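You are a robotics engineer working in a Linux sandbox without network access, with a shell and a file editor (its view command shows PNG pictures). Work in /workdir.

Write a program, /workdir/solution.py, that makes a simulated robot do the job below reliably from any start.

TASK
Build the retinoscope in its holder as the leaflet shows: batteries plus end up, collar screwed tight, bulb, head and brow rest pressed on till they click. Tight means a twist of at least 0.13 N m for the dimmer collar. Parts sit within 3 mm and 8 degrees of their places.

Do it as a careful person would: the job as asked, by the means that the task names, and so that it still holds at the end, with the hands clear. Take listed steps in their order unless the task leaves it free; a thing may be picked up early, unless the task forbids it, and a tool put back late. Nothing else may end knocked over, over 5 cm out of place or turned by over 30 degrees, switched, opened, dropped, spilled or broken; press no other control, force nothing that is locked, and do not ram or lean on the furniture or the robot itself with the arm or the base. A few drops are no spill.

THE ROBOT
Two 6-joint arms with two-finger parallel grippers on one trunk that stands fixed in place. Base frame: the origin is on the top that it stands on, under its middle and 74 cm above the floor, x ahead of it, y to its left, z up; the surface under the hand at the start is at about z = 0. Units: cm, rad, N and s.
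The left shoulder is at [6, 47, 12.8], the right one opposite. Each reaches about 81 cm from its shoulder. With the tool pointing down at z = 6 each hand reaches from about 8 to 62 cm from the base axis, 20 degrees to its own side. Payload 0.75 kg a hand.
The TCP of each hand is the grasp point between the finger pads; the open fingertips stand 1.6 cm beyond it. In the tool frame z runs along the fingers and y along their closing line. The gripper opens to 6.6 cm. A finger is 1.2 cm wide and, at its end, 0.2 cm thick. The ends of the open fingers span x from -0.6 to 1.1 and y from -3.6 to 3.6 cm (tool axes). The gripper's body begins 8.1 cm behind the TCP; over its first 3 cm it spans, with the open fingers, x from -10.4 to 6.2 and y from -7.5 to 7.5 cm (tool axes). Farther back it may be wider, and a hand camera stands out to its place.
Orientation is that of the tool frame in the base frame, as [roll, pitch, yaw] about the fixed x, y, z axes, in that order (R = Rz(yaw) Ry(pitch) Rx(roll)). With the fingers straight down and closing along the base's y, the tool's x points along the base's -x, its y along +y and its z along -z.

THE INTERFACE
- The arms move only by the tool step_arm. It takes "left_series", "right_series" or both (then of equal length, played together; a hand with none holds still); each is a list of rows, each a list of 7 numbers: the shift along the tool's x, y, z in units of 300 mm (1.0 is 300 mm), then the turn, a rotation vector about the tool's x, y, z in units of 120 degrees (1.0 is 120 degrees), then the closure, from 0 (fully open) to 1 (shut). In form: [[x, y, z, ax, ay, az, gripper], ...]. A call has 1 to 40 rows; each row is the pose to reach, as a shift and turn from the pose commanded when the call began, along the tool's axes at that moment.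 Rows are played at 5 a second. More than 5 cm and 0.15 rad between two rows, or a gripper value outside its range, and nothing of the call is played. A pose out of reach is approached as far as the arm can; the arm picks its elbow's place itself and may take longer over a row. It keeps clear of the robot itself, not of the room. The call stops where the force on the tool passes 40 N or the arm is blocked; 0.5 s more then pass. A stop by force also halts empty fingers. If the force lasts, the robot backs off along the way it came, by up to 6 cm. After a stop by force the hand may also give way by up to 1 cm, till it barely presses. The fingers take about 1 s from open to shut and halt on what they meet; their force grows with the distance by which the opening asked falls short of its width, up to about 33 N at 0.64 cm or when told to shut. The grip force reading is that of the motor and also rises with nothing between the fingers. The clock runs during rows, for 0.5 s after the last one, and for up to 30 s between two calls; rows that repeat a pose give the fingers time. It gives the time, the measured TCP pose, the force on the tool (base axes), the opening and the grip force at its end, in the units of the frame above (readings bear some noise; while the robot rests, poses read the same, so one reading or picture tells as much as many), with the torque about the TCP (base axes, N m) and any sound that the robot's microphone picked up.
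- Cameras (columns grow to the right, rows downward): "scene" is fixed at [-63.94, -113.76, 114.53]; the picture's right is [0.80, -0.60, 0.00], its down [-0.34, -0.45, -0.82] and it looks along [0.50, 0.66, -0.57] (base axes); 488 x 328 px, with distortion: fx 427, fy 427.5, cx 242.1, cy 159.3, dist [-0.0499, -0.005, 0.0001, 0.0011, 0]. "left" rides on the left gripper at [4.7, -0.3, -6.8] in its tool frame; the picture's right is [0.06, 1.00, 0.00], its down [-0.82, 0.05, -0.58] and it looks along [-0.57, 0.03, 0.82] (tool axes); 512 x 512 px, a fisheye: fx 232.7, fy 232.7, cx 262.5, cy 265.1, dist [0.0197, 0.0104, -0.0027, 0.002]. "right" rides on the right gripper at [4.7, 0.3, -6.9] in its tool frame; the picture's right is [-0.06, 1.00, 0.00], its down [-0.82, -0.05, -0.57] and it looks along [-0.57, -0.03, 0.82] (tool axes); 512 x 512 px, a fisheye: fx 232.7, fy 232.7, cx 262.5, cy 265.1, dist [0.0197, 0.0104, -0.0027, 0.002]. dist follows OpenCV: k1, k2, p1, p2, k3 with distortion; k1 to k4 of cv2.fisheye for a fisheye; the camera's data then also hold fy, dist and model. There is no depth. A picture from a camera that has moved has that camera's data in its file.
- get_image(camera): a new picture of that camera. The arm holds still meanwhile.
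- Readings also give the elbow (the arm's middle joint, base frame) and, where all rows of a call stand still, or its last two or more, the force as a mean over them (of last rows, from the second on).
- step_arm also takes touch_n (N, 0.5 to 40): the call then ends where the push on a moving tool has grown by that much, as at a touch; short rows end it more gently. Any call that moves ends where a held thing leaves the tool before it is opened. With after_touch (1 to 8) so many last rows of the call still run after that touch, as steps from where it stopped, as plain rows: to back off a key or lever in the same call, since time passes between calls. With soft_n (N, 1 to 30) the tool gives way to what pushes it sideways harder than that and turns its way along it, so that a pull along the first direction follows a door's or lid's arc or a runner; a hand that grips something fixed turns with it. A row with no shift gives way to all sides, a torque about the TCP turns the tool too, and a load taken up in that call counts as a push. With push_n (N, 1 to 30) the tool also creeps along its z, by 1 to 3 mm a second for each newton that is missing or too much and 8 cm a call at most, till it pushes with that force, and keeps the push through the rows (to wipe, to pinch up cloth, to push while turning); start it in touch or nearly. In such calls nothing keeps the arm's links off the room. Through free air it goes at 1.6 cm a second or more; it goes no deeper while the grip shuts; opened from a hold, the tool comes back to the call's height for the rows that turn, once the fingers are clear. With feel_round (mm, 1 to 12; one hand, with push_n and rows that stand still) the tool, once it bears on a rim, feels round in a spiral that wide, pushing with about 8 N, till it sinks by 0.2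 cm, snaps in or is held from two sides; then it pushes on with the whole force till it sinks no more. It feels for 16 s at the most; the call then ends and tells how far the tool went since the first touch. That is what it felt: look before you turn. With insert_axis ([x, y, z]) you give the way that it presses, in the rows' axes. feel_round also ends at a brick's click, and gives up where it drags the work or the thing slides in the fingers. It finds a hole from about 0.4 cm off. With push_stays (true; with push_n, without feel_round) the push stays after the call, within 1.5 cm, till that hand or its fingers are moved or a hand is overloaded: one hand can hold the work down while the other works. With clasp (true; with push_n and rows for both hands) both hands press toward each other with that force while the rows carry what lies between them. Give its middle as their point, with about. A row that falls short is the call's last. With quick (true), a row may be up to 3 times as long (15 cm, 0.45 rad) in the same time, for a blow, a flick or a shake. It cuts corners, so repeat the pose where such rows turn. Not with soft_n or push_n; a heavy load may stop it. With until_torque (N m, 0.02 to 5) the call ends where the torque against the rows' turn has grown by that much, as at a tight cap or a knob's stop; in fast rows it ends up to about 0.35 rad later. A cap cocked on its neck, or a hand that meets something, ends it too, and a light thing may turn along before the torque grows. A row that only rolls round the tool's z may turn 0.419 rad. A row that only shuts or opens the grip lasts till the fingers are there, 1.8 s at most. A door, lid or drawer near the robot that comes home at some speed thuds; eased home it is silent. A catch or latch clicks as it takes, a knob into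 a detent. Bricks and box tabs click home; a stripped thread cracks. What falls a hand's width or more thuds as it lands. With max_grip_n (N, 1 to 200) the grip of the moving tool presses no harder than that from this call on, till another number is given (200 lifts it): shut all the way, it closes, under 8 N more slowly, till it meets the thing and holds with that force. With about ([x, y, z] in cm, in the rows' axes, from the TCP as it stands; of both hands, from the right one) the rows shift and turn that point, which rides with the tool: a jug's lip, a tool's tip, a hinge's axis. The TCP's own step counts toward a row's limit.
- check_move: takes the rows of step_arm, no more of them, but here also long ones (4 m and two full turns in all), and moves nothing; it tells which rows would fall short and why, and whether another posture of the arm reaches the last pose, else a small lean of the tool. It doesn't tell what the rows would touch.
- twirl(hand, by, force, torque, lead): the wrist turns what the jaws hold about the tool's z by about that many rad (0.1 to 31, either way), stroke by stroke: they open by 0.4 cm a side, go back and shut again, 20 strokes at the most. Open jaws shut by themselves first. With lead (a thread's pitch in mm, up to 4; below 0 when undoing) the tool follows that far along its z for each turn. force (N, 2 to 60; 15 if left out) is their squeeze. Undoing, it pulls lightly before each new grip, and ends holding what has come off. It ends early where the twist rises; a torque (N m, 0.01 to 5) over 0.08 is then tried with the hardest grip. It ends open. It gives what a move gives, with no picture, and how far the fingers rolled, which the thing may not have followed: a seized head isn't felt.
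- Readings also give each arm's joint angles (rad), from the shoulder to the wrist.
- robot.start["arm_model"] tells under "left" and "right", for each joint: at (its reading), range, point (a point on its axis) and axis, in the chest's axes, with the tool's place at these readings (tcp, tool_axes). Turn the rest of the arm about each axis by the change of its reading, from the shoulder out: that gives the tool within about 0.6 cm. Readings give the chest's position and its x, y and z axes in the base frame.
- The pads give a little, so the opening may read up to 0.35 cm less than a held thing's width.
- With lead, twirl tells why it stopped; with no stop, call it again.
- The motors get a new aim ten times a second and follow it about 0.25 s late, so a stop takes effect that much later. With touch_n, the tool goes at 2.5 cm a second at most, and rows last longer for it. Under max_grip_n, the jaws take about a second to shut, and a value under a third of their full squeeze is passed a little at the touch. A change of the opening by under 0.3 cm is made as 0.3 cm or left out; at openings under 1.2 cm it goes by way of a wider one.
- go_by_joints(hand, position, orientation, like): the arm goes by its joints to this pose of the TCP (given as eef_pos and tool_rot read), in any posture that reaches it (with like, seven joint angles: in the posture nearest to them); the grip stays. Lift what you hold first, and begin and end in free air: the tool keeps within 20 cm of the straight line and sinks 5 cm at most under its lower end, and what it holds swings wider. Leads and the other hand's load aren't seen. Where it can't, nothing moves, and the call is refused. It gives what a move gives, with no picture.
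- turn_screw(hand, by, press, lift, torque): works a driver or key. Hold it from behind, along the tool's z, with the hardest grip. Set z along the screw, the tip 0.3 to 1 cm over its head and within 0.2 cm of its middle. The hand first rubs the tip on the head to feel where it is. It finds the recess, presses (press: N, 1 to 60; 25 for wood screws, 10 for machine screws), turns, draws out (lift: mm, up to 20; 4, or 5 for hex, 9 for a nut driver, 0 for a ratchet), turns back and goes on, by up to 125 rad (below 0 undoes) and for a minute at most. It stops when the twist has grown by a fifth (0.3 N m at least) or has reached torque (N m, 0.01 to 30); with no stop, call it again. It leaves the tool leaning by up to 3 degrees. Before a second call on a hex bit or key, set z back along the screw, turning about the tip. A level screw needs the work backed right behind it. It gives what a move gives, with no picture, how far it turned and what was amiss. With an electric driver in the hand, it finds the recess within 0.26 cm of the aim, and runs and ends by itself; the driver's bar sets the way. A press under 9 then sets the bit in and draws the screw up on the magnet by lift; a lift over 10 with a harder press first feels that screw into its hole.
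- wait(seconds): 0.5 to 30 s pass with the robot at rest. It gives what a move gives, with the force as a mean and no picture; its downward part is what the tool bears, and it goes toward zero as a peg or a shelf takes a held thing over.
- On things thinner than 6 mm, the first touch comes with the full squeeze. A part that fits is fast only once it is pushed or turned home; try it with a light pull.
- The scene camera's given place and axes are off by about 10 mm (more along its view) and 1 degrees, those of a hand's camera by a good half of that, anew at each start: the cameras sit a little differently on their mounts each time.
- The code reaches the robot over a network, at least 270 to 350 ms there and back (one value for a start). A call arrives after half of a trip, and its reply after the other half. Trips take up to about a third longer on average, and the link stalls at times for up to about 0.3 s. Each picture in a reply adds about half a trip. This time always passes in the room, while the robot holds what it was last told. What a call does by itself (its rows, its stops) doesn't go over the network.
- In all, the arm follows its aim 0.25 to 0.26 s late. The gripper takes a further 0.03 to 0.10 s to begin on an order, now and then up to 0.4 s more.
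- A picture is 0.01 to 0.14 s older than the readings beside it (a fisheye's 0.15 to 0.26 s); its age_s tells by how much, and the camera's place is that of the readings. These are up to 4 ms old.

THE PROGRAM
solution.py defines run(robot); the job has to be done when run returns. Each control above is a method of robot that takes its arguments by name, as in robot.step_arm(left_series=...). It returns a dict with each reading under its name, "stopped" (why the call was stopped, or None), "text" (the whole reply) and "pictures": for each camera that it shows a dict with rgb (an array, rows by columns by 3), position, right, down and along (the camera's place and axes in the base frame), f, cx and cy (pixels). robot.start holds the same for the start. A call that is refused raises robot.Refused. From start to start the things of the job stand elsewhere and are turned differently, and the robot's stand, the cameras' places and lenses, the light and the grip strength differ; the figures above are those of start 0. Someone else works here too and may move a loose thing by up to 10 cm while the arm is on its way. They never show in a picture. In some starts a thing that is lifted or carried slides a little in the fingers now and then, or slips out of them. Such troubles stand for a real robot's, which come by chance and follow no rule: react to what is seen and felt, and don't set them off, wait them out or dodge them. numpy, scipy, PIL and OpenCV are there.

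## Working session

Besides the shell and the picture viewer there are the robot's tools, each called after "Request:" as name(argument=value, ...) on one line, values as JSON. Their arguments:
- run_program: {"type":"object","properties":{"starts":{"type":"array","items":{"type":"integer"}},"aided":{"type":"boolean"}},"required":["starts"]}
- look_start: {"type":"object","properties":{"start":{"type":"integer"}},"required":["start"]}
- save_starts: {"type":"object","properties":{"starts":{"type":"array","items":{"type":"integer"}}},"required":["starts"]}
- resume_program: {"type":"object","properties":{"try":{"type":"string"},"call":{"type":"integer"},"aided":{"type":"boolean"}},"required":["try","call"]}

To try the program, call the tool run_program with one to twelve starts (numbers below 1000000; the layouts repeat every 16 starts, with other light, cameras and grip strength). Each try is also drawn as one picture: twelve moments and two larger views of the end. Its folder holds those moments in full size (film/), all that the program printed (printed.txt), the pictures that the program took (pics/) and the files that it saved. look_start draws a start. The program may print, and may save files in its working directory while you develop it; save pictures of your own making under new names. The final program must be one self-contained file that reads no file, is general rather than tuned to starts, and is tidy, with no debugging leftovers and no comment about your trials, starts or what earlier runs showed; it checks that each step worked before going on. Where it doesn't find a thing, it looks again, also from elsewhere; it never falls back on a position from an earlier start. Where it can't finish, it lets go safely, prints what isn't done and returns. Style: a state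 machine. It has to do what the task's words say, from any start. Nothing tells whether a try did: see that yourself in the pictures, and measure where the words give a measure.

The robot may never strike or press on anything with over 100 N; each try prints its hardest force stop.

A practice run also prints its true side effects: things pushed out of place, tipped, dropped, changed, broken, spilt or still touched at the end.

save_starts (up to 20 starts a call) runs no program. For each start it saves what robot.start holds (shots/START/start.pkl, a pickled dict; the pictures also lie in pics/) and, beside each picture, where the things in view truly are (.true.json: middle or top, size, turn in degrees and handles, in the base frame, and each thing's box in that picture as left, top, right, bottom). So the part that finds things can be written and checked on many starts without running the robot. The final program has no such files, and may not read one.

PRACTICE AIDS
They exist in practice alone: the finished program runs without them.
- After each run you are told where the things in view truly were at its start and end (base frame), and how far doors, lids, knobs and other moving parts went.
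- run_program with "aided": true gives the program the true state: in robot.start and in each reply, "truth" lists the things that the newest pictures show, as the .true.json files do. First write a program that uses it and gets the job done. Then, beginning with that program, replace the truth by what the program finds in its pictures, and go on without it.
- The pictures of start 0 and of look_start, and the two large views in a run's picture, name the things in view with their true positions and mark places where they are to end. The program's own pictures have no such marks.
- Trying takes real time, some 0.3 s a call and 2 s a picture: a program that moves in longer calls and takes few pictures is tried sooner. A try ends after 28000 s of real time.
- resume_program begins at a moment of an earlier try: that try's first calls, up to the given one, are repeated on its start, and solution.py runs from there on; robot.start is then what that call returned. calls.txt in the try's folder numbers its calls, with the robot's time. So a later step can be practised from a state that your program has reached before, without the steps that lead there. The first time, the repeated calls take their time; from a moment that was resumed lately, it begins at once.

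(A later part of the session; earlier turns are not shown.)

Request:
run_program(starts=[1020,1021,1022,1023,1024,1025,1026,1027,1028,1029,1030,1031], aided=false)

```text
start 1020: the program ran to its end; ended at 1274 s after 538 calls; force stops 0; side effects: none; picture: runs/037_start1020/film.png
truly, at the start (base frame, cm): handle holder middle [15.7, -2.5, 1.7], turned 42.0 degrees; retinoscope handle middle [7.5, -23.2, 6.2], turned 37.0 degrees; battery middle [12.9, -23.6, 3.3], turned -86.0 degrees; battery middle [10.3, -30.3, 3.3], turned -167.0 degrees; focusing sleeve middle [12.5, -17.6, 2.3], turned -86.0 degrees; dimmer collar middle [18.9, -23.1, 2.3], turned -86.0 degrees; retinoscope bulb middle [16.2, -19.0, 1.5], turned -141.0 degrees; retinoscope head middle [19.3, -29.1, 4.2], turned -86.0 degrees; brow rest middle [5.5, -31.2, 1.5], turned -90.0 degrees; retinoscope leaflet middle [56.7, -11.5, 13.3], turned -83.0 degrees; retinoscope board middle [12.9, -23.6, 1.4], turned -86.0 degrees; orange t-shirt middle [30.2, 38.7, 2.8], its own corners (two of the hem, then the upper outer ends) [[23.9, 40.5, 0.2], [26.8, 31.8, 0.2], [29.8, 29.1, 0.1], [25.8, 46.9, 0.1]], the middle of its top edge [40.2, 36.6, 0.2], 20% lying open
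truly, at the end (base frame, cm): handle holder middle [15.7, -2.5, 1.7], turned 42.0 degrees; retinoscope handle middle [15.7, -2.5, 6.6], turned -19.0 degrees; focusing sleeve middle [15.6, -2.5, 14.0], turned 77.0 degrees; dimmer collar middle [15.7, -2.5, 12.6], turned 165.0 degrees; retinoscope head middle [15.7, -2.5, 17.6], turned 42.0 degrees; brow rest middle [15.7, -2.5, 21.3], turned 42.0 degrees; orange t-shirt middle [30.2, 38.7, 2.8], its own corners (two of the hem, then the upper outer ends) [[23.9, 40.5, 0.2], [26.8, 31.8, 0.2], [29.8, 29.1, 0.1], [25.8, 46.9, 0.1]], the middle of its top edge [40.2, 36.6, 0.2], 20% lying open; retinoscope board middle [12.9, -23.6, 1.4], turned -86.0 degrees; retinoscope leaflet middle [56.7, -11.5, 13.3], turned -83.0 degrees
The retinoscope is built.

start 1021: the program ran to its end; ended at 1436 s after 620 calls; force stops 0; side effects: none; picture: runs/037_start1021/film.png
truly, at the start (base frame, cm): handle holder middle [19.2, 5.6, 1.7], turned 48.0 degrees; retinoscope handle middle [20.2, -8.7, 6.2], turned -90.0 degrees; battery middle [14.2, -14.7, 3.3], turned -90.0 degrees; battery middle [9.3, -11.3, 3.3], turned 27.0 degrees; focusing sleeve middle [14.2, -8.7, 2.3], turned -90.0 degrees; dimmer collar middle [20.2, -14.7, 2.3], turned -90.0 degrees; retinoscope bulb middle [10.5, -24.0, 1.4], turned 82.0 degrees; retinoscope head middle [3.1, -23.3, 1.2], turned 13.0 degrees; brow rest middle [8.2, -16.9, 1.5], turned 176.0 degrees; orange t-shirt middle [30.2, 48.7, 2.8], its own corners (two of the hem, then the upper outer ends) [[23.9, 50.5, 0.2], [26.8, 41.8, 0.2], [29.8, 39.1, 0.1], [25.8, 56.9, 0.1]], the middle of its top edge [40.2, 46.6, 0.2], 20% lying open; retinoscope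 board middle [14.2, -14.7, 1.4], turned -90.0 degrees
truly, at the end (base frame, cm): handle holder middle [19.2, 5.6, 1.7], turned 48.0 degrees; retinoscope handle middle [19.2, 5.6, 6.6], turned -14.0 degrees; focusing sleeve middle [19.2, 5.6, 14.0], turned -40.0 degrees; dimmer collar middle [19.2, 5.6, 12.6], turned -35.0 degrees; retinoscope head middle [19.2, 5.6, 17.6], turned 48.0 degrees; brow rest middle [19.2, 5.6, 21.3], turned 48.0 degrees; orange t-shirt middle [30.2, 48.7, 2.8], its own corners (two of the hem, then the upper outer ends) [[23.9, 50.5, 0.2], [26.8, 41.8, 0.2], [29.8, 39.1, 0.1], [25.8, 56.9, 0.1]], the middle of its top edge [40.2, 46.6, 0.2], 20% lying open; retinoscope board middle [14.2, -14.7, 1.4], turned -90.0 degrees; retinoscope leaflet middle [48.3, 0.4, 13.3], turned -76.0 degrees
battery: something else has been moved
collar: not held as it should be
The retinoscope is built.

start 1022: the program ran to its end; ended at 1286 s after 550 calls; force stops 0; side effects: none; picture: runs/037_start1022/film.png
truly, at the start (base frame, cm): handle holder middle [21.9, 7.7, 1.7], turned 95.0 degrees; retinoscope handle middle [19.9, -7.8, 6.2], turned -88.0 degrees; battery middle [14.1, -14.0, 3.3], turned -88.0 degrees; battery middle [9.3, -10.8, 3.3], turned 138.0 degrees; focusing sleeve middle [13.9, -8.0, 2.3], turned -88.0 degrees; dimmer collar middle [21.5, -13.3, 2.3], turned -92.0 degrees; retinoscope bulb middle [-0.4, -15.2, 0.6], turned 165.0 degrees; retinoscope head middle [20.3, -19.8, 4.2], turned -88.0 degrees; brow rest middle [8.3, -19.7, 1.8], turned -88.0 degrees; orange t-shirt middle [30.2, 48.7, 2.8], its own corners (two of the hem, then the upper outer ends) [[23.9, 50.5, 0.2], [26.7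, 41.8, 0.2], [29.8, 39.1, 0.1], [25.8, 56.9, 0.1]], the middle of its top edge [40.1, 46.6, 0.2], 20% lying open; retinoscope board middle [14.1, -14.0, 1.4], turned -88.0 degrees
truly, at the end (base frame, cm): handle holder middle [21.9, 7.7, 1.7], turned 95.0 degrees; retinoscope handle middle [21.9, 7.7, 6.6], turned -87.0 degrees; focusing sleeve middle [21.9, 7.7, 14.0], turned -146.0 degrees; dimmer collar middle [21.9, 7.7, 12.6], turned -5.0 degrees; retinoscope head middle [21.9, 7.7, 17.6], turned 95.0 degrees; brow rest middle [21.9, 7.7, 21.3], turned 95.0 degrees; orange t-shirt middle [30.2, 48.7, 2.8], its own corners (two of the hem, then the upper outer ends) [[23.9, 50.5, 0.2], [26.7, 41.8, 0.2], [29.8, 39.1, 0.1], [25.8, 56.9, 0.1]], the middle of its top edge [40.1, 46.6, 0.2], 20% lying open; retinoscope board middle [14.1, -14.1, 1.4], turned -88.0 degrees; retinoscope leaflet middle [54.2, 2.7, 13.3], turned -87.0 degrees
battery: not held as it should be
The retinoscope is built.

start 1023: the program ran to its end; ended at 1265 s after 521 calls; force stops 0; side effects: none; picture: runs/037_start1023/film.png
truly, at the start (base frame, cm): handle holder middle [18.7, 10.5, 1.7], turned 132.0 degrees; retinoscope handle middle [20.5, -8.5, 6.2], turned -93.0 degrees; battery middle [14.2, -14.2, 3.3], turned -93.0 degrees; battery middle [5.3, -12.9, 3.3], turned -146.0 degrees; focusing sleeve middle [20.5, -22.8, 2.3], turned 98.0 degrees; dimmer collar middle [20.1, -16.6, 2.3], turned -93.0 degrees; retinoscope bulb middle [16.2, -23.9, 1.4], turned -13.0 degrees; retinoscope head middle [10.9, -19.9, 2.0], turned 164.0 degrees; brow rest middle [4.9, -21.5, 1.5], turned 16.0 degrees; orange t-shirt middle [30.2, 48.7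, 2.8], its own corners (two of the hem, then the upper outer ends) [[23.9, 50.5, 0.2], [26.7, 41.8, 0.2], [29.8, 39.1, 0.1], [25.8, 56.9, 0.1]], the middle of its top edge [40.1, 46.6, 0.2], 20% lying open; retinoscope board middle [14.2, -14.2, 1.4], turned -93.0 degrees
truly, at the end (base frame, cm): handle holder middle [18.7, 10.5, 1.7], turned 132.0 degrees; retinoscope handle middle [18.7, 10.5, 6.6], turned 131.0 degrees; focusing sleeve middle [18.7, 10.5, 14.0], turned 26.0 degrees; dimmer collar middle [18.7, 10.5, 12.6], turned -41.0 degrees; retinoscope head middle [18.7, 10.5, 17.6], turned 133.0 degrees; brow rest middle [18.7, 10.5, 21.3], turned 131.0 degrees; orange t-shirt middle [30.2, 48.7, 2.8], its own corners (two of the hem, then the upper outer ends) [[23.9, 50.5, 0.2], [26.7, 41.8, 0.2], [29.8, 39.1, 0.1], [25.8, 56.9, 0.1]], the middle of its top edge [40.1, 46.6, 0.2], 20% lying open; retinoscope board middle [14.2, -14.2, 1.4], turned -93.0 degrees
collar: something else has been moved
The retinoscope is built.

start 1024: the program ran to its end; ended at 1415 s after 581 calls; force stops 0; side effects: none; picture: runs/037_start1024/film.png
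truly, at the start (base frame, cm): handle holder middle [18.4, 5.3, 1.7], turned 9.0 degrees; retinoscope handle middle [23.5, -0.1, 2.7], turned -25.0 degrees; battery middle [14.2, -14.7, 3.3], turned -90.0 degrees; battery middle [19.8, -15.7, 3.3], turned -172.0 degrees; focusing sleeve middle [1.9, -12.9, 1.3], turned 97.0 degrees; dimmer collar middle [19.7, -23.9, 2.3], turned -102.0 degrees; retinoscope bulb middle [18.4, -19.3, 1.4], turned 88.0 degrees; retinoscope head middle [9.6, -13.0, 2.0], turned -168.0 degrees; brow rest middle [7.1, -18.2, 1.5], turned 14.0 degrees; orange t-shirt middle [30.2, 48.7, 2.8], its own corners (two of the hem, then the upper outer ends) [[23.9, 50.5, 0.2], [26.7, 41.8, 0.2], [29.8, 39.1, 0.1], [25.8, 56.9, 0.1]], the middle of its top edge [40.1, 46.6, 0.2], 20% lying open; retinoscope board middle [14.2, -14.7, 1.4], turned -90.0 degrees
truly, at the end (base frame, cm): handle holder middle [18.4, 5.3, 1.7], turned 9.0 degrees; retinoscope handle middle [18.4, 5.3, 6.6], turned -111.0 degrees; focusing sleeve middle [18.4, 5.2, 14.0], turned -49.0 degrees; dimmer collar middle [18.4, 5.3, 12.6], turned -176.0 degrees; retinoscope head middle [18.4, 5.3, 17.6], turned 9.0 degrees; brow rest middle [18.4, 5.3, 21.3], turned 8.0 degrees; orange t-shirt middle [30.2, 48.7, 2.8], its own corners (two of the hem, then the upper outer ends) [[23.9, 50.5, 0.2], [26.7, 41.8, 0.2], [29.8, 39.1, 0.1], [25.8, 56.9, 0.1]], the middle of its top edge [40.1, 46.6, 0.2], 20% lying open; retinoscope board middle [14.2, -14.7, 1.4], turned -90.0 degrees; retinoscope leaflet middle [51.5, -7.3, 13.3], turned -85.0 degrees
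The retinoscope is built.

start 1025: the program ran to its end; ended at 1499 s after 624 calls; force stops 0; side effects: none; picture: runs/037_start1025/film.png
truly, at the start (base frame, cm): handle holder middle [16.7, 8.8, 1.7], turned 31.0 degrees; retinoscope handle middle [6.1, -19.0, 6.2], turned -113.0 degrees; battery middle [21.1, -23.6, 3.3], turned 159.0 degrees; battery middle [8.4, -27.4, 1.3], turned 178.0 degrees; focusing sleeve middle [17.7, -16.5, 2.3], turned -172.0 degrees; dimmer collar middle [5.2, -24.7, 1.9], turned 97.0 degrees; retinoscope bulb middle [10.7, -12.6, 1.4], turned -96.0 degrees; retinoscope head middle [5.5, -12.9, 2.0], turned 66.0 degrees; brow rest middle [12.7, -19.4, 1.5], turned -133.0 degrees; orange t-shirt middle [30.2, 48.7, 2.8], its own corners (two of the hem, then the upper outer ends) [[23.9, 50.5, 0.2], [26.7, 41.8, 0.2], [29.8, 39.1, 0.1], [25.8, 56.9, 0.1]], the middle of its top edge [40.1, 46.6, 0.2], 20% lying open; retinoscope board middle [14.6, -14.6, 1.4], turned -89.0 degrees
truly, at the end (base frame, cm): handle holder middle [16.7, 8.8, 1.7], turned 31.0 degrees; retinoscope handle middle [16.7, 8.8, 6.6], turned -151.0 degrees; focusing sleeve middle [16.7, 8.8, 14.0], turned -63.0 degrees; dimmer collar middle [16.7, 8.8, 12.6], turned -47.0 degrees; retinoscope head middle [16.7, 8.8, 17.6], turned 32.0 degrees; brow rest middle [16.7, 8.8, 21.3], turned 30.0 degrees; orange t-shirt middle [30.2, 48.7, 2.8], its own corners (two of the hem, then the upper outer ends) [[23.9, 50.5, 0.2], [26.7, 41.8, 0.2], [29.8, 39.1, 0.1], [25.8, 56.9, 0.1]], the middle of its top edge [40.1, 46.6, 0.2], 20% lying open; retinoscope board middle [14.6, -14.6, 1.4], turned -89.0 degrees
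The retinoscope is built.

start 1026: the program ran to its end; ended at 1914 s after 751 calls; force stops 0; side effects: none; picture: runs/037_start1026/film.png
truly, at the start (base frame, cm): handle holder middle [20.8, 8.4, 1.7], turned 75.0 degrees; retinoscope handle middle [19.8, -10.2, 6.2], turned -93.0 degrees; battery middle [7.7, -15.1, 3.3], turned 25.0 degrees; battery middle [13.3, -21.9, 3.3], turned -53.0 degrees; focusing sleeve middle [14.0, -12.2, 2.3], turned 133.0 degrees; dimmer collar middle [19.5, -16.2, 2.3], turned -93.0 degrees; retinoscope bulb middle [7.8, -9.6, 2.5], turned -93.0 degrees; retinoscope head middle [19.6, -24.4, 2.0], turned 108.0 degrees; brow rest middle [6.7, -23.5, 1.5], turned -1.0 degrees; orange t-shirt middle [30.2, 48.7, 2.8], its own corners (two of the hem, then the upper outer ends) [[23.9, 50.5, 0.2], [26.7, 41.8, 0.2], [29.8, 39.1, 0.1], [25.8, 56.9, 0.1]], the middle of its top edge [40.1, 46.6, 0.2], 20% lying open; retinoscope board middle [13.5, -15.9, 1.4], turned -93.0 degrees
truly, at the end (base frame, cm): handle holder middle [20.8, 8.4, 1.7], turned 75.0 degrees; retinoscope handle middle [20.8, 8.5, 6.6], turned -106.0 degrees; focusing sleeve middle [20.8, 8.5, 14.0], turned 33.0 degrees; dimmer collar middle [20.8, 8.5, 12.6], turned 86.0 degrees; retinoscope head middle [20.8, 8.5, 17.6], turned 75.0 degrees; brow rest middle [20.8, 8.5, 21.3], turned 75.0 degrees; orange t-shirt middle [30.2, 48.7, 2.8], its own corners (two of the hem, then the upper outer ends) [[23.9, 50.5, 0.2], [26.7, 41.8, 0.2], [29.8, 39.1, 0.1], [25.8, 56.9, 0.1]], the middle of its top edge [40.1, 46.6, 0.2], 20% lying open; retinoscope board middle [13.5, -15.9, 1.4], turned -93.0 degrees; retinoscope leaflet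 middle [55.3, 1.8, 13.3], turned -90.0 degrees
handle: not seen between the fingers
collar: stopped in row 9 (right hand): the held thing left the tool; the commanded pose is now the measured one
brow rest: not where it was
brow rest: seen at another place
brow rest: stopped in row 7 (left hand): the held thing left the tool; the commanded pose is now the measured one
brow rest: put down once more
The retinoscope is built.

start 1027: the program ran to its end; ended at 1207 s after 509 calls; force stops 0; side effects: none; picture: runs/037_start1027/film.png
truly, at the start (base frame, cm): handle holder middle [15.2, 1.3, 1.7], turned -160.0 degrees; retinoscope handle middle [18.5, -13.0, 6.2], turned -90.0 degrees; battery middle [5.6, -19.3, 3.3], turned 145.0 degrees; battery middle [12.6, -25.1, 3.3], turned -50.0 degrees; focusing sleeve middle [12.5, -19.1, 2.3], turned 90.0 degrees; dimmer collar middle [18.5, -19.0, 2.3], turned -90.0 degrees; retinoscope bulb middle [10.6, -15.7, 1.4], turned -134.0 degrees; retinoscope head middle [18.6, -25.0, 4.2], turned -90.0 degrees; brow rest middle [6.6, -24.6, 1.8], turned -90.0 degrees; orange t-shirt middle [30.2, 43.7, 2.8], its own corners (two of the hem, then the upper outer ends) [[23.9, 45.5, 0.2], [26.8, 36.8, 0.2], [29.8, 34.1, 0.1], [25.8, 51.9, 0.1]], the middle of its top edge [40.2, 41.6, 0.2], 20% lying open; retinoscope board middle [12.5, -19.1, 1.4], turned -90.0 degrees; retinoscope leaflet middle [54.1, -5.3, 13.3], turned -86.0 degrees
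truly, at the end (base frame, cm): handle holder middle [15.2, 1.3, 1.7], turned -160.0 degrees; retinoscope handle middle [15.2, 1.3, 6.6], turned -160.0 degrees; focusing sleeve middle [15.2, 1.3, 14.0], turned -141.0 degrees; dimmer collar middle [15.2, 1.3, 12.6], turned 139.0 degrees; retinoscope head middle [15.2, 1.3, 17.6], turned -162.0 degrees; brow rest middle [15.2, 1.3, 21.3], turned -162.0 degrees; orange t-shirt middle [30.2, 43.7, 2.8], its own corners (two of the hem, then the upper outer ends) [[23.9, 45.5, 0.2], [26.8, 36.8, 0.2], [29.8, 34.1, 0.1], [25.8, 51.9, 0.1]], the middle of its top edge [40.2, 41.6, 0.2], 20% lying open; retinoscope board middle [12.5, -19.1, 1.4], turned -90.0 degrees; retinoscope leaflet middle [54.1, -5.3, 13.3], turned -86.0 degrees
The retinoscope is built.

start 1028: the program ran to its end; ended at 1391 s after 579 calls; force stops 0; side effects: none; picture: runs/037_start1028/film.png
truly, at the start (base frame, cm): handle holder middle [17.7, 6.6, 1.7], turned -44.0 degrees; retinoscope handle middle [20.2, -8.7, 6.2], turned -90.0 degrees; battery middle [0.5, -22.2, 1.3], turned -89.0 degrees; battery middle [14.8, -23.6, 3.3], turned 79.0 degrees; focusing sleeve middle [14.2, -8.7, 2.3], turned -90.0 degrees; dimmer collar middle [20.2, -14.7, 2.3], turned -90.0 degrees; retinoscope bulb middle [8.2, -8.7, 2.5], turned -90.0 degrees; retinoscope head middle [13.5, -15.9, 4.3], turned -180.0 degrees; brow rest middle [5.3, -15.0, 1.5], turned -114.0 degrees; orange t-shirt middle [30.2, 48.7, 2.8], its own corners (two of the hem, then the upper outer ends) [[23.9, 50.5, 0.2], [26.8, 41.8, 0.2], [29.8, 39.1, 0.1], [25.8, 56.9, 0.1]], the middle of its top edge [40.2, 46.6, 0.2], 20% lying open;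 retinoscope board middle [14.2, -14.7, 1.4], turned -90.0 degrees
truly, at the end (base frame, cm): handle holder middle [17.7, 6.6, 1.7], turned -44.0 degrees; retinoscope handle middle [17.6, 6.6, 6.6], turned 135.0 degrees; focusing sleeve middle [17.6, 6.6, 14.0], turned -138.0 degrees; dimmer collar middle [17.6, 6.6, 12.6], turned -153.0 degrees; retinoscope head middle [17.6, 6.6, 17.6], turned -46.0 degrees; brow rest middle [17.6, 6.6, 21.3], turned -48.0 degrees; orange t-shirt middle [30.2, 48.7, 2.8], its own corners (two of the hem, then the upper outer ends) [[23.9, 50.5, 0.2], [26.8, 41.8, 0.2], [29.8, 39.1, 0.1], [25.8, 56.9, 0.1]], the middle of its top edge [40.2, 46.6, 0.2], 20% lying open; retinoscope board middle [14.2, -14.7, 1.4], turned -90.0 degrees; retinoscope leaflet middle [50.0, 4.9, 13.3], turned -69.0 degrees
battery: something else has been moved
sleeve: something else has been moved
The retinoscope is built.

start 1029: the program ran to its end; ended at 1103 s after 463 calls; force stops 0; side effects: none; picture: runs/037_start1029/film.png
truly, at the start (base frame, cm): handle holder middle [19.0, 6.8, 1.7], turned 119.0 degrees; retinoscope handle middle [20.2, -8.7, 6.2], turned -90.0 degrees; battery middle [14.2, -14.7, 3.3], turned -90.0 degrees; battery middle [7.5, -13.9, 3.3], turned 73.0 degrees; focusing sleeve middle [14.2, -8.7, 2.3], turned -90.0 degrees; dimmer collar middle [20.2, -14.7, 2.3], turned -90.0 degrees; retinoscope bulb middle [9.4, -9.8, 1.4], turned 105.0 degrees; retinoscope head middle [3.8, -21.9, 1.8], turned -48.0 degrees; brow rest middle [14.5, -21.3, 1.7], turned 13.0 degrees; retinoscope leaflet middle [52.2, -3.5, 13.3], turned -108.0 degrees; retinoscope board middle [14.2, -14.7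, 1.4], turned -90.0 degrees
truly, at the end (base frame, cm): handle holder middle [19.0, 6.8, 1.7], turned 119.0 degrees; retinoscope handle middle [19.1, 6.7, 6.6], turned -61.0 degrees; focusing sleeve middle [19.1, 6.8, 14.0], turned 73.0 degrees; dimmer collar middle [19.1, 6.7, 12.6], turned -22.0 degrees; retinoscope head middle [19.1, 6.7, 17.6], turned 122.0 degrees; brow rest middle [19.1, 6.7, 21.3], turned 122.0 degrees; orange t-shirt middle [30.2, 48.7, 2.8], its own corners (two of the hem, then the upper outer ends) [[23.9, 50.5, 0.2], [26.7, 41.8, 0.2], [29.8, 39.1, 0.1], [25.8, 56.9, 0.1]], the middle of its top edge [40.1, 46.6, 0.2], 20% lying open; retinoscope board middle [14.2, -14.7, 1.4], turned -90.0 degrees; retinoscope leaflet middle [52.2, -3.5, 13.3], turned -108.0 degrees
The retinoscope is built.

start 1030: the program ran to its end; ended at 1456 s after 588 calls; force stops 0; side effects: none; picture: runs/037_start1030/film.png
truly, at the start (base frame, cm): handle holder middle [21.4, 11.2, 1.7], turned -103.0 degrees; retinoscope handle middle [30.1, -6.7, 1.6], turned 84.0 degrees; battery middle [11.3, -14.2, 3.3], turned -177.0 degrees; battery middle [14.2, -20.7, 3.3], turned -50.0 degrees; focusing sleeve middle [14.2, -8.7, 2.3], turned -90.0 degrees; dimmer collar middle [20.2, -14.7, 2.3], turned -90.0 degrees; retinoscope bulb middle [5.3, -11.9, 1.4], turned 48.0 degrees; retinoscope head middle [20.2, -20.7, 4.2], turned -90.0 degrees; brow rest middle [8.2, -20.2, 1.8], turned -90.0 degrees; orange t-shirt middle [30.2, 48.7, 2.8], its own corners (two of the hem, then the upper outer ends) [[23.9, 50.5, 0.2], [26.7, 41.8, 0.2], [29.8, 39.1, 0.1], [25.8, 56.9, 0.1]], the middle of its top edge [40.1, 46.6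, 0.2], 20% lying open; retinoscope board middle [14.2, -14.7, 1.4], turned -90.0 degrees; retinoscope leaflet middle [52.3, 6.8, 13.3], turned -105.0 degrees
truly, at the end (base frame, cm): handle holder middle [21.4, 11.2, 1.7], turned -103.0 degrees; retinoscope handle middle [21.4, 11.2, 6.6], turned 137.0 degrees; focusing sleeve middle [21.4, 11.2, 14.0], turned 168.0 degrees; dimmer collar middle [21.4, 11.2, 12.6], turned 176.0 degrees; retinoscope head middle [21.4, 11.2, 17.6], turned -102.0 degrees; brow rest middle [21.4, 11.2, 21.3], turned -103.0 degrees; orange t-shirt middle [30.2, 48.7, 2.8], its own corners (two of the hem, then the upper outer ends) [[23.9, 50.5, 0.2], [26.7, 41.8, 0.2], [29.8, 39.1, 0.1], [25.8, 56.9, 0.1]], the middle of its top edge [40.1, 46.6, 0.2], 20% lying open; retinoscope board middle [14.2, -14.7, 1.4], turned -90.0 degrees; retinoscope leaflet middle [52.3, 6.8, 13.3], turned -105.0 degrees
The retinoscope is built.

start 1031: the program ran to its end; ended at 1393 s after 567 calls; force stops 0; side effects: none; picture: runs/037_start1031/film.png
truly, at the start (base frame, cm): handle holder middle [21.5, 7.9, 1.7], turned 23.0 degrees; retinoscope handle middle [20.6, -0.3, 2.5], turned -177.0 degrees; battery middle [7.1, -15.8, 3.3], turned 16.0 degrees; battery middle [15.2, -21.5, 3.3], turned -51.0 degrees; focusing sleeve middle [2.9, -21.2, 1.3], turned -83.0 degrees; dimmer collar middle [21.3, -15.6, 2.3], turned -91.0 degrees; retinoscope bulb middle [14.5, -11.2, 1.4], turned 44.0 degrees; retinoscope head middle [21.2, -21.6, 4.2], turned -91.0 degrees; brow rest middle [12.8, -15.5, 1.5], turned -73.0 degrees; orange t-shirt middle [30.2, 48.7, 2.8], its own corners (two of the hem, then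 the upper outer ends) [[23.9, 50.5, 0.2], [26.7, 41.8, 0.2], [29.8, 39.1, 0.1], [25.8, 56.9, 0.1]], the middle of its top edge [40.1, 46.6, 0.2], 20% lying open; retinoscope board middle [15.3, -15.5, 1.4], turned -91.0 degrees
truly, at the end (base frame, cm): handle holder middle [21.5, 7.9, 1.7], turned 23.0 degrees; retinoscope handle middle [21.5, 7.9, 6.6], turned -97.0 degrees; focusing sleeve middle [21.5, 7.9, 14.0], turned 169.0 degrees; dimmer collar middle [21.5, 7.9, 12.6], turned 114.0 degrees; retinoscope head middle [21.5, 7.9, 17.6], turned 22.0 degrees; brow rest middle [21.5, 7.9, 21.3], turned 19.0 degrees; orange t-shirt middle [30.2, 48.7, 2.8], its own corners (two of the hem, then the upper outer ends) [[23.9, 50.5, 0.2], [26.7, 41.8, 0.2], [29.8, 39.1, 0.1], [25.8, 56.9, 0.1]], the middle of its top edge [40.1, 46.6, 0.2], 20% lying open; retinoscope board middle [15.4, -15.5, 1.4], turned -91.0 degrees; retinoscope leaflet middle [53.4, -5.5, 13.3], turned -74.0 degrees
The retinoscope is built.
```

```bash
cd /workdir; export OMP_NUM_THREADS=1 OPENBLAS_NUM_THREADS=1; cat dev/sheet.py; ls runs/037_start1020 runs/037_start1020/pics | head -30; python dev/sheet.py 037 "1020:15.7,-2.5 1021:19.2,5.6 1022:21.9,7.7 1023:18.7,10.5 1024:18.4,5.3 1025:16.7,8.8 1026:20.8,8.4 1027:15.2,1.3 1028:17.7,6.6 1029:19.0,6.8 1030:21.4,11.2 1031:21.5,7.9" 130 10; python -c "
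from PIL import Image; print(Image.open('tmp/m.png').size)"
```

```text
"""sheet.py RUN "start:x,y ...": for each try, the last picture over the holder before each insertion (battery, battery, collar, bulb, sleeve)"""
import sys,glob,json,re,numpy as np,cv2
run=sys.argv[1]; rows=[]; S=int(sys.argv[3]) if len(sys.argv)>3 else 125; N=int(sys.argv[4]) if len(sys.argv)>4 else 12
for item in sys.argv[2].split():
    st,xy=item.split(':'); h=np.array(eval(xy)); ims=[]; last=-9; prev=None
    F=sorted(f for f in glob.glob(f'runs/{run}_start{st}/pics/*.json') if 'scene' not in f and '/000_' not in f)
    for k,f in enumerate(F):
        j=json.load(open(f)); R=np.array([j['right'],j['down'],j['along']]).T; s=1 if 'left' in f else -1
        C=np.array([[0.06*s,1,0],[-0.82,0.05*s,-0.58],[-0.57,0.03*s,0.82]]).T; Rt=R@np.linalg.inv(C)
        tip=np.array(j['position'])+Rt@(np.array([0.33,0,1.0])-[4.7,-0.3*s,-6.8])
        if np.linalg.norm(tip[:2]-h)<2.6 and 13.0<tip[2]<21.5:
            if k-last>2 or True and k-last>1:
                im=cv2.imread(f[:-4]+'png'); c=cv2.resize(im[125:335,155:365][::-1,::-1],(S,S),interpolation=cv2.INTER_AREA)
                cv2.putText(c,f'{st}.{f.split("/")[-1][:3]}',(2,11),0,0.38,(0,0,255),1,cv2.LINE_AA); ims.append(c)
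            last=k
    ims=(ims+[np.zeros((S,S,3),np.uint8)]*N)[:N]; rows.append(np.hstack(ims))
cv2.imwrite('tmp/m.png',np.vstack(rows))
runs/037_start1020:
calls.txt
film
film.png
pics
printed.txt
solution.py

runs/037_start1020/pics:
000_left.json
000_left.png
000_right.json
000_right.png
000_scene.json
000_scene.png
002_left.json
002_left.png
005_left.json
005_left.png
007_left.json
007_left.png
010_left.json
010_left.png
015_right.json
015_right.png
018_right.json
018_right.png
020_right.json
020_right.png
023_right.json
(1300, 1560)
```

View /workdir/runs/037_start1026/film.png

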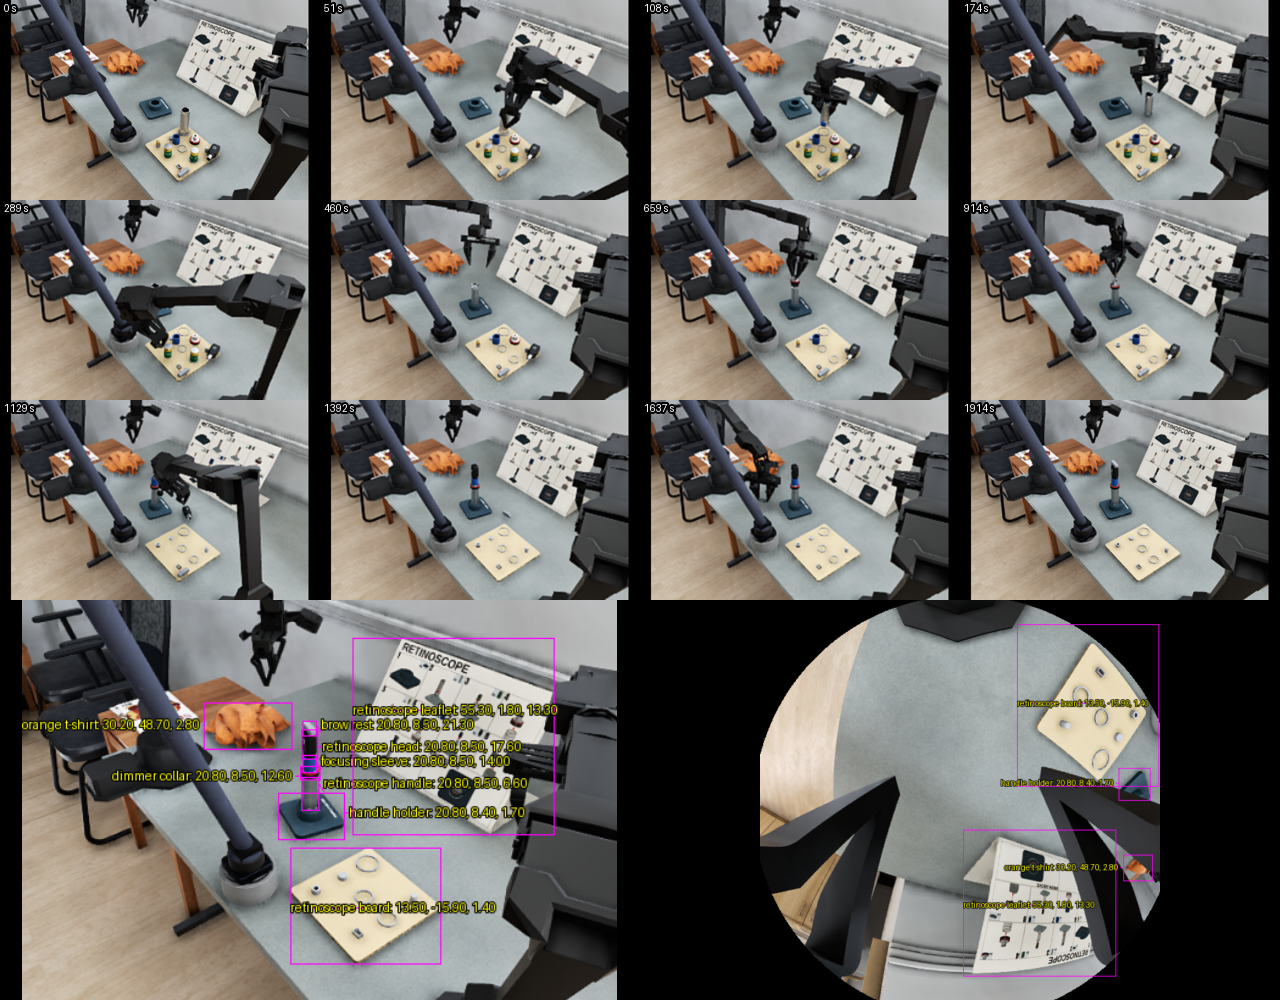

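View /workdir/tmp/m.png

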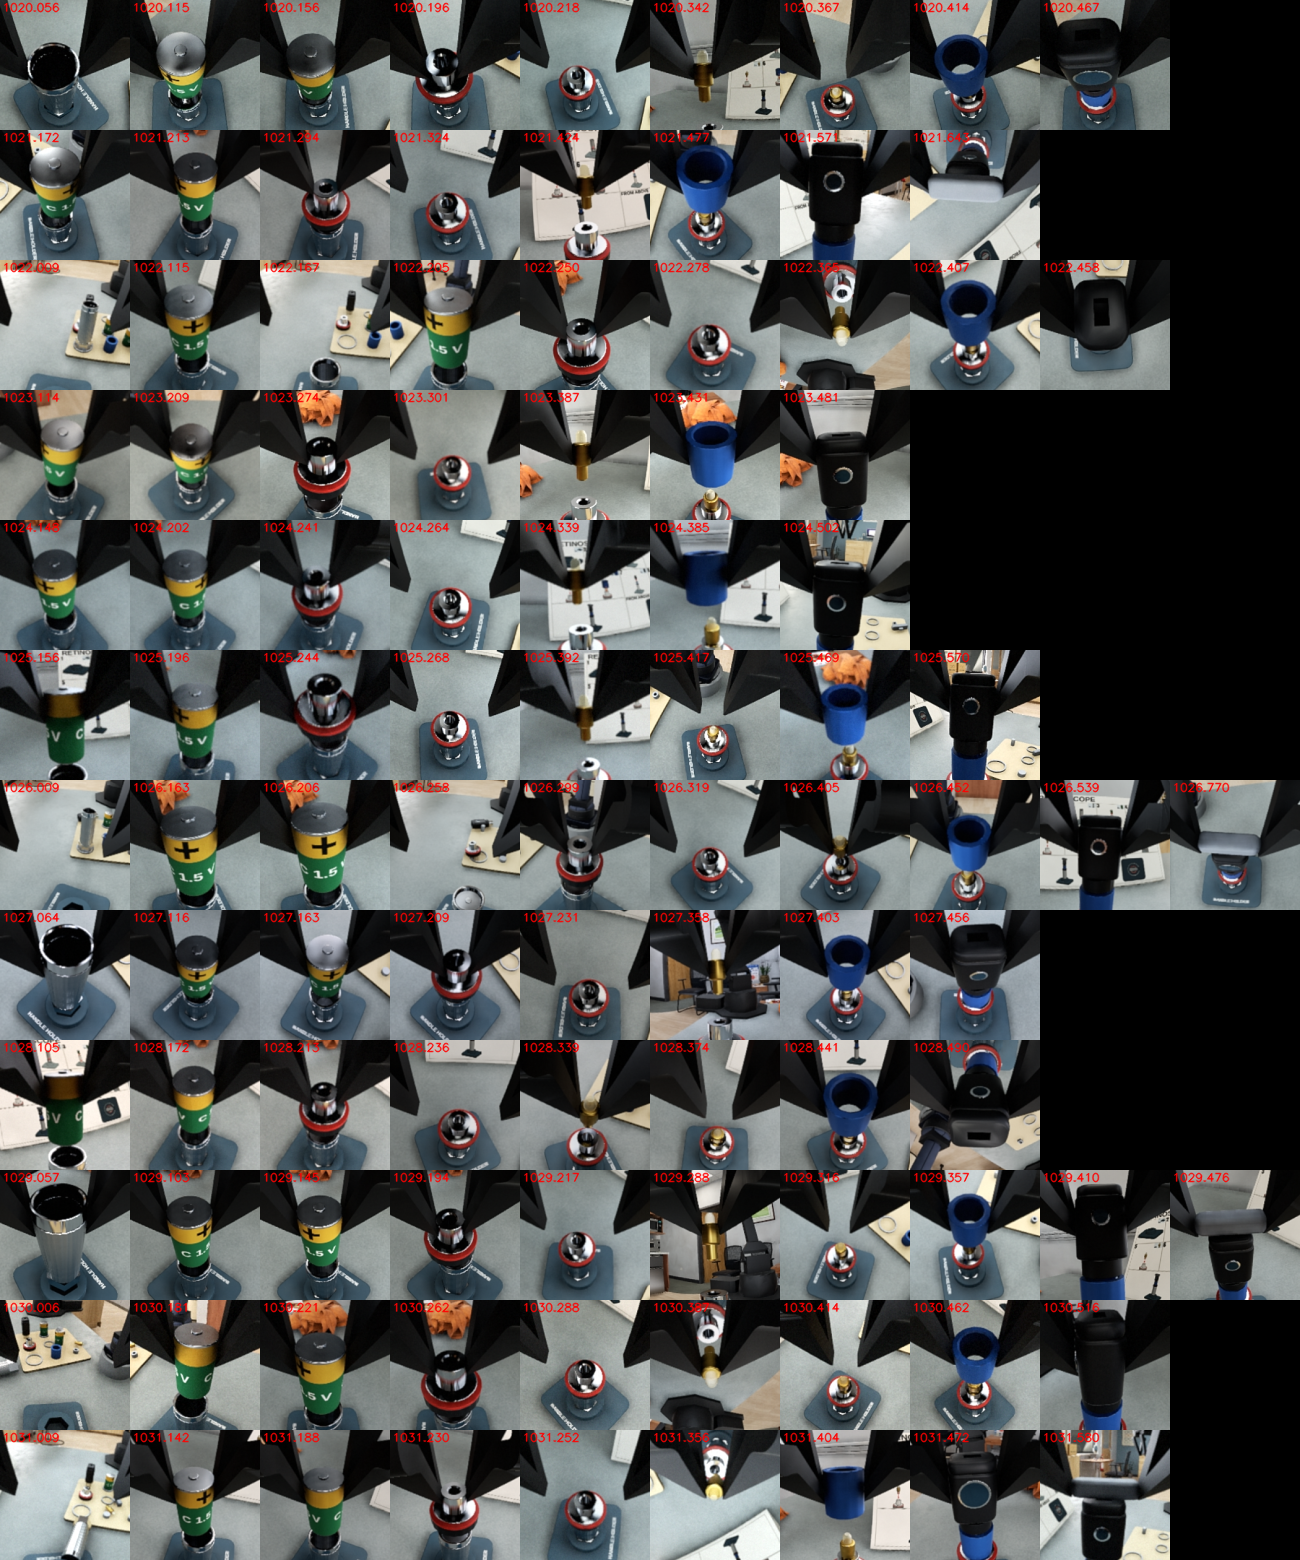

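```bash
cd /workdir; head -c 2500 runs/037_start1021/calls.txt; echo; echo ...; wc -l runs/037_start1021/calls.txt; for d in runs/037_start*; do echo "$d: $(grep -ciE 'snap|click' $d/calls.txt) clicks, $(grep -ciE 'crack' $d/calls.txt) cracks, $(grep -ciE 'thud' $d/calls.txt) thuds, $(grep -ciE 'left the tool' $d/calls.txt) left"; done; cat runs/037_start1021/printed.txt
```

```text
1 2.3 s step_arm
2 7.4 s step_arm
3 7.8 s get_image
4 11.8 s step_arm
5 12.2 s get_image
6 15.0 s step_arm
7 15.2 s get_image
8 17.2 s step_arm
9 17.5 s get_image
10 20.4 s step_arm
11 23.4 s step_arm
12 26.9 s step_arm
13 27.2 s get_image
14 30.2 s step_arm
15 30.5 s get_image
16 33.5 s step_arm
17 33.8 s get_image
18 39.4 s step_arm
19 39.8 s get_image
20 44.1 s step_arm
21 44.5 s get_image
22 46.3 s step_arm
23 46.6 s get_image
24 50.1 s step_arm
25 73.4 s step_arm
26 73.7 s get_image
27 81.3 s step_arm
28 81.7 s get_image
29 87.9 s step_arm
30 89.3 s step_arm
31 89.6 s get_image
32 91.6 s step_arm
33 93.2 s step_arm
34 95.0 s step_arm
35 96.5 s step_arm
36 98.0 s step_arm
37 100.0 s step_arm
38 102.2 s step_arm
39 103.8 s step_arm
40 105.5 s step_arm
41 105.8 s get_image
42 116.4 s step_arm
43 120.0 s step_arm
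44 120.3 s get_image
45 122.9 s step_arm
46 124.3 s step_arm
47 126.0 s step_arm
48 127.4 s step_arm
49 129.2 s step_arm
50 130.4 s step_arm
51 132.1 s step_arm
52 134.1 s step_arm
53 135.7 s step_arm
54 137.1 s step_arm
55 139.9 s step_arm
56 143.4 s step_arm
57 145.8 s step_arm
58 146.1 s get_image
59 149.4 s step_arm
60 151.2 s step_arm
61 152.7 s step_arm
62 154.9 s step_arm
63 159.9 s step_arm
64 161.9 s step_arm
65 162.2 s get_image
66 169.9 s step_arm
67 170.3 s get_image
68 174.7 s step_arm
69 175.0 s get_image
70 182.1 s step_arm
71 182.4 s get_image
72 187.5 s step_arm
73 190.6 s step_arm
74 190.9 s get_image
75 194.9 s step_arm
76 195.2 s get_image
77 198.0 s step_arm
78 198.3 s get_image
79 201.5 s step_arm
80 205.0 s step_arm
81 205.3 s get_image
82 208.3 s step_arm
83 208.7 s get_image
84 211.7 s step_arm
85 211.9 s get_image
86 217.5 s step_arm
87 217.8 s get_image
88 222.2 s step_arm
89 222.6 s get_image
90 235.0 s step_arm
91 235.3 s get_image
92 242.6 s step_arm
93 242.8 s get_image
94 249.9 s step_arm
95 255.6 s step_arm
96 257.2 s step_arm
97 257.5 s get_image
98 259.0 s step_arm
99 260.7 s step_arm
100 262.5 s step_arm
101 264.1 s step_arm
102 265.4 s step_arm
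103 267.4 s step_arm
104 269.6 s step_arm
105 271.3 s step_arm
106 272.9 s step_arm
107 273.2 s get_image
108 278.0 s step_arm
109 278.3 s get_image
110 279.6 s step_arm
111 281.2 s step_arm
112 283.2 s step_arm
113 284.7 s step_arm
114 285.9 s step_arm
115 288.2 s step_arm
116 290.2 s step_arm
117 292.0 s step_arm
118 293.4 s step_arm
119 295.2 s step_arm
120 299.3 s step_arm
121 301.0 s step_arm
122 301.4 s get_image
123 308.4 s step_arm
124 308.7 s get_image
125 316.
...
620 runs/037_start1021/calls.txt
runs/037_start1020: 0 clicks, 0 cracks, 0 thuds, 0 left
runs/037_start1021: 0 clicks, 0 cracks, 0 thuds, 0 left
runs/037_start1022: 0 clicks, 0 cracks, 0 thuds, 0 left
runs/037_start1023: 0 clicks, 0 cracks, 0 thuds, 0 left
runs/037_start1024: 0 clicks, 0 cracks, 0 thuds, 0 left
runs/037_start1025: 0 clicks, 0 cracks, 0 thuds, 0 left
runs/037_start1026: 0 clicks, 0 cracks, 0 thuds, 0 left
runs/037_start1027: 0 clicks, 0 cracks, 0 thuds, 0 left
runs/037_start1028: 0 clicks, 0 cracks, 0 thuds, 0 left
runs/037_start1029: 0 clicks, 0 cracks, 0 thuds, 0 left
runs/037_start1030: 0 clicks, 0 cracks, 0 thuds, 0 left
runs/037_start1031: 0 clicks, 0 cracks, 0 thuds, 0 left
battery: something else has been moved
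collar: not held as it should be
The retinoscope is built.
```

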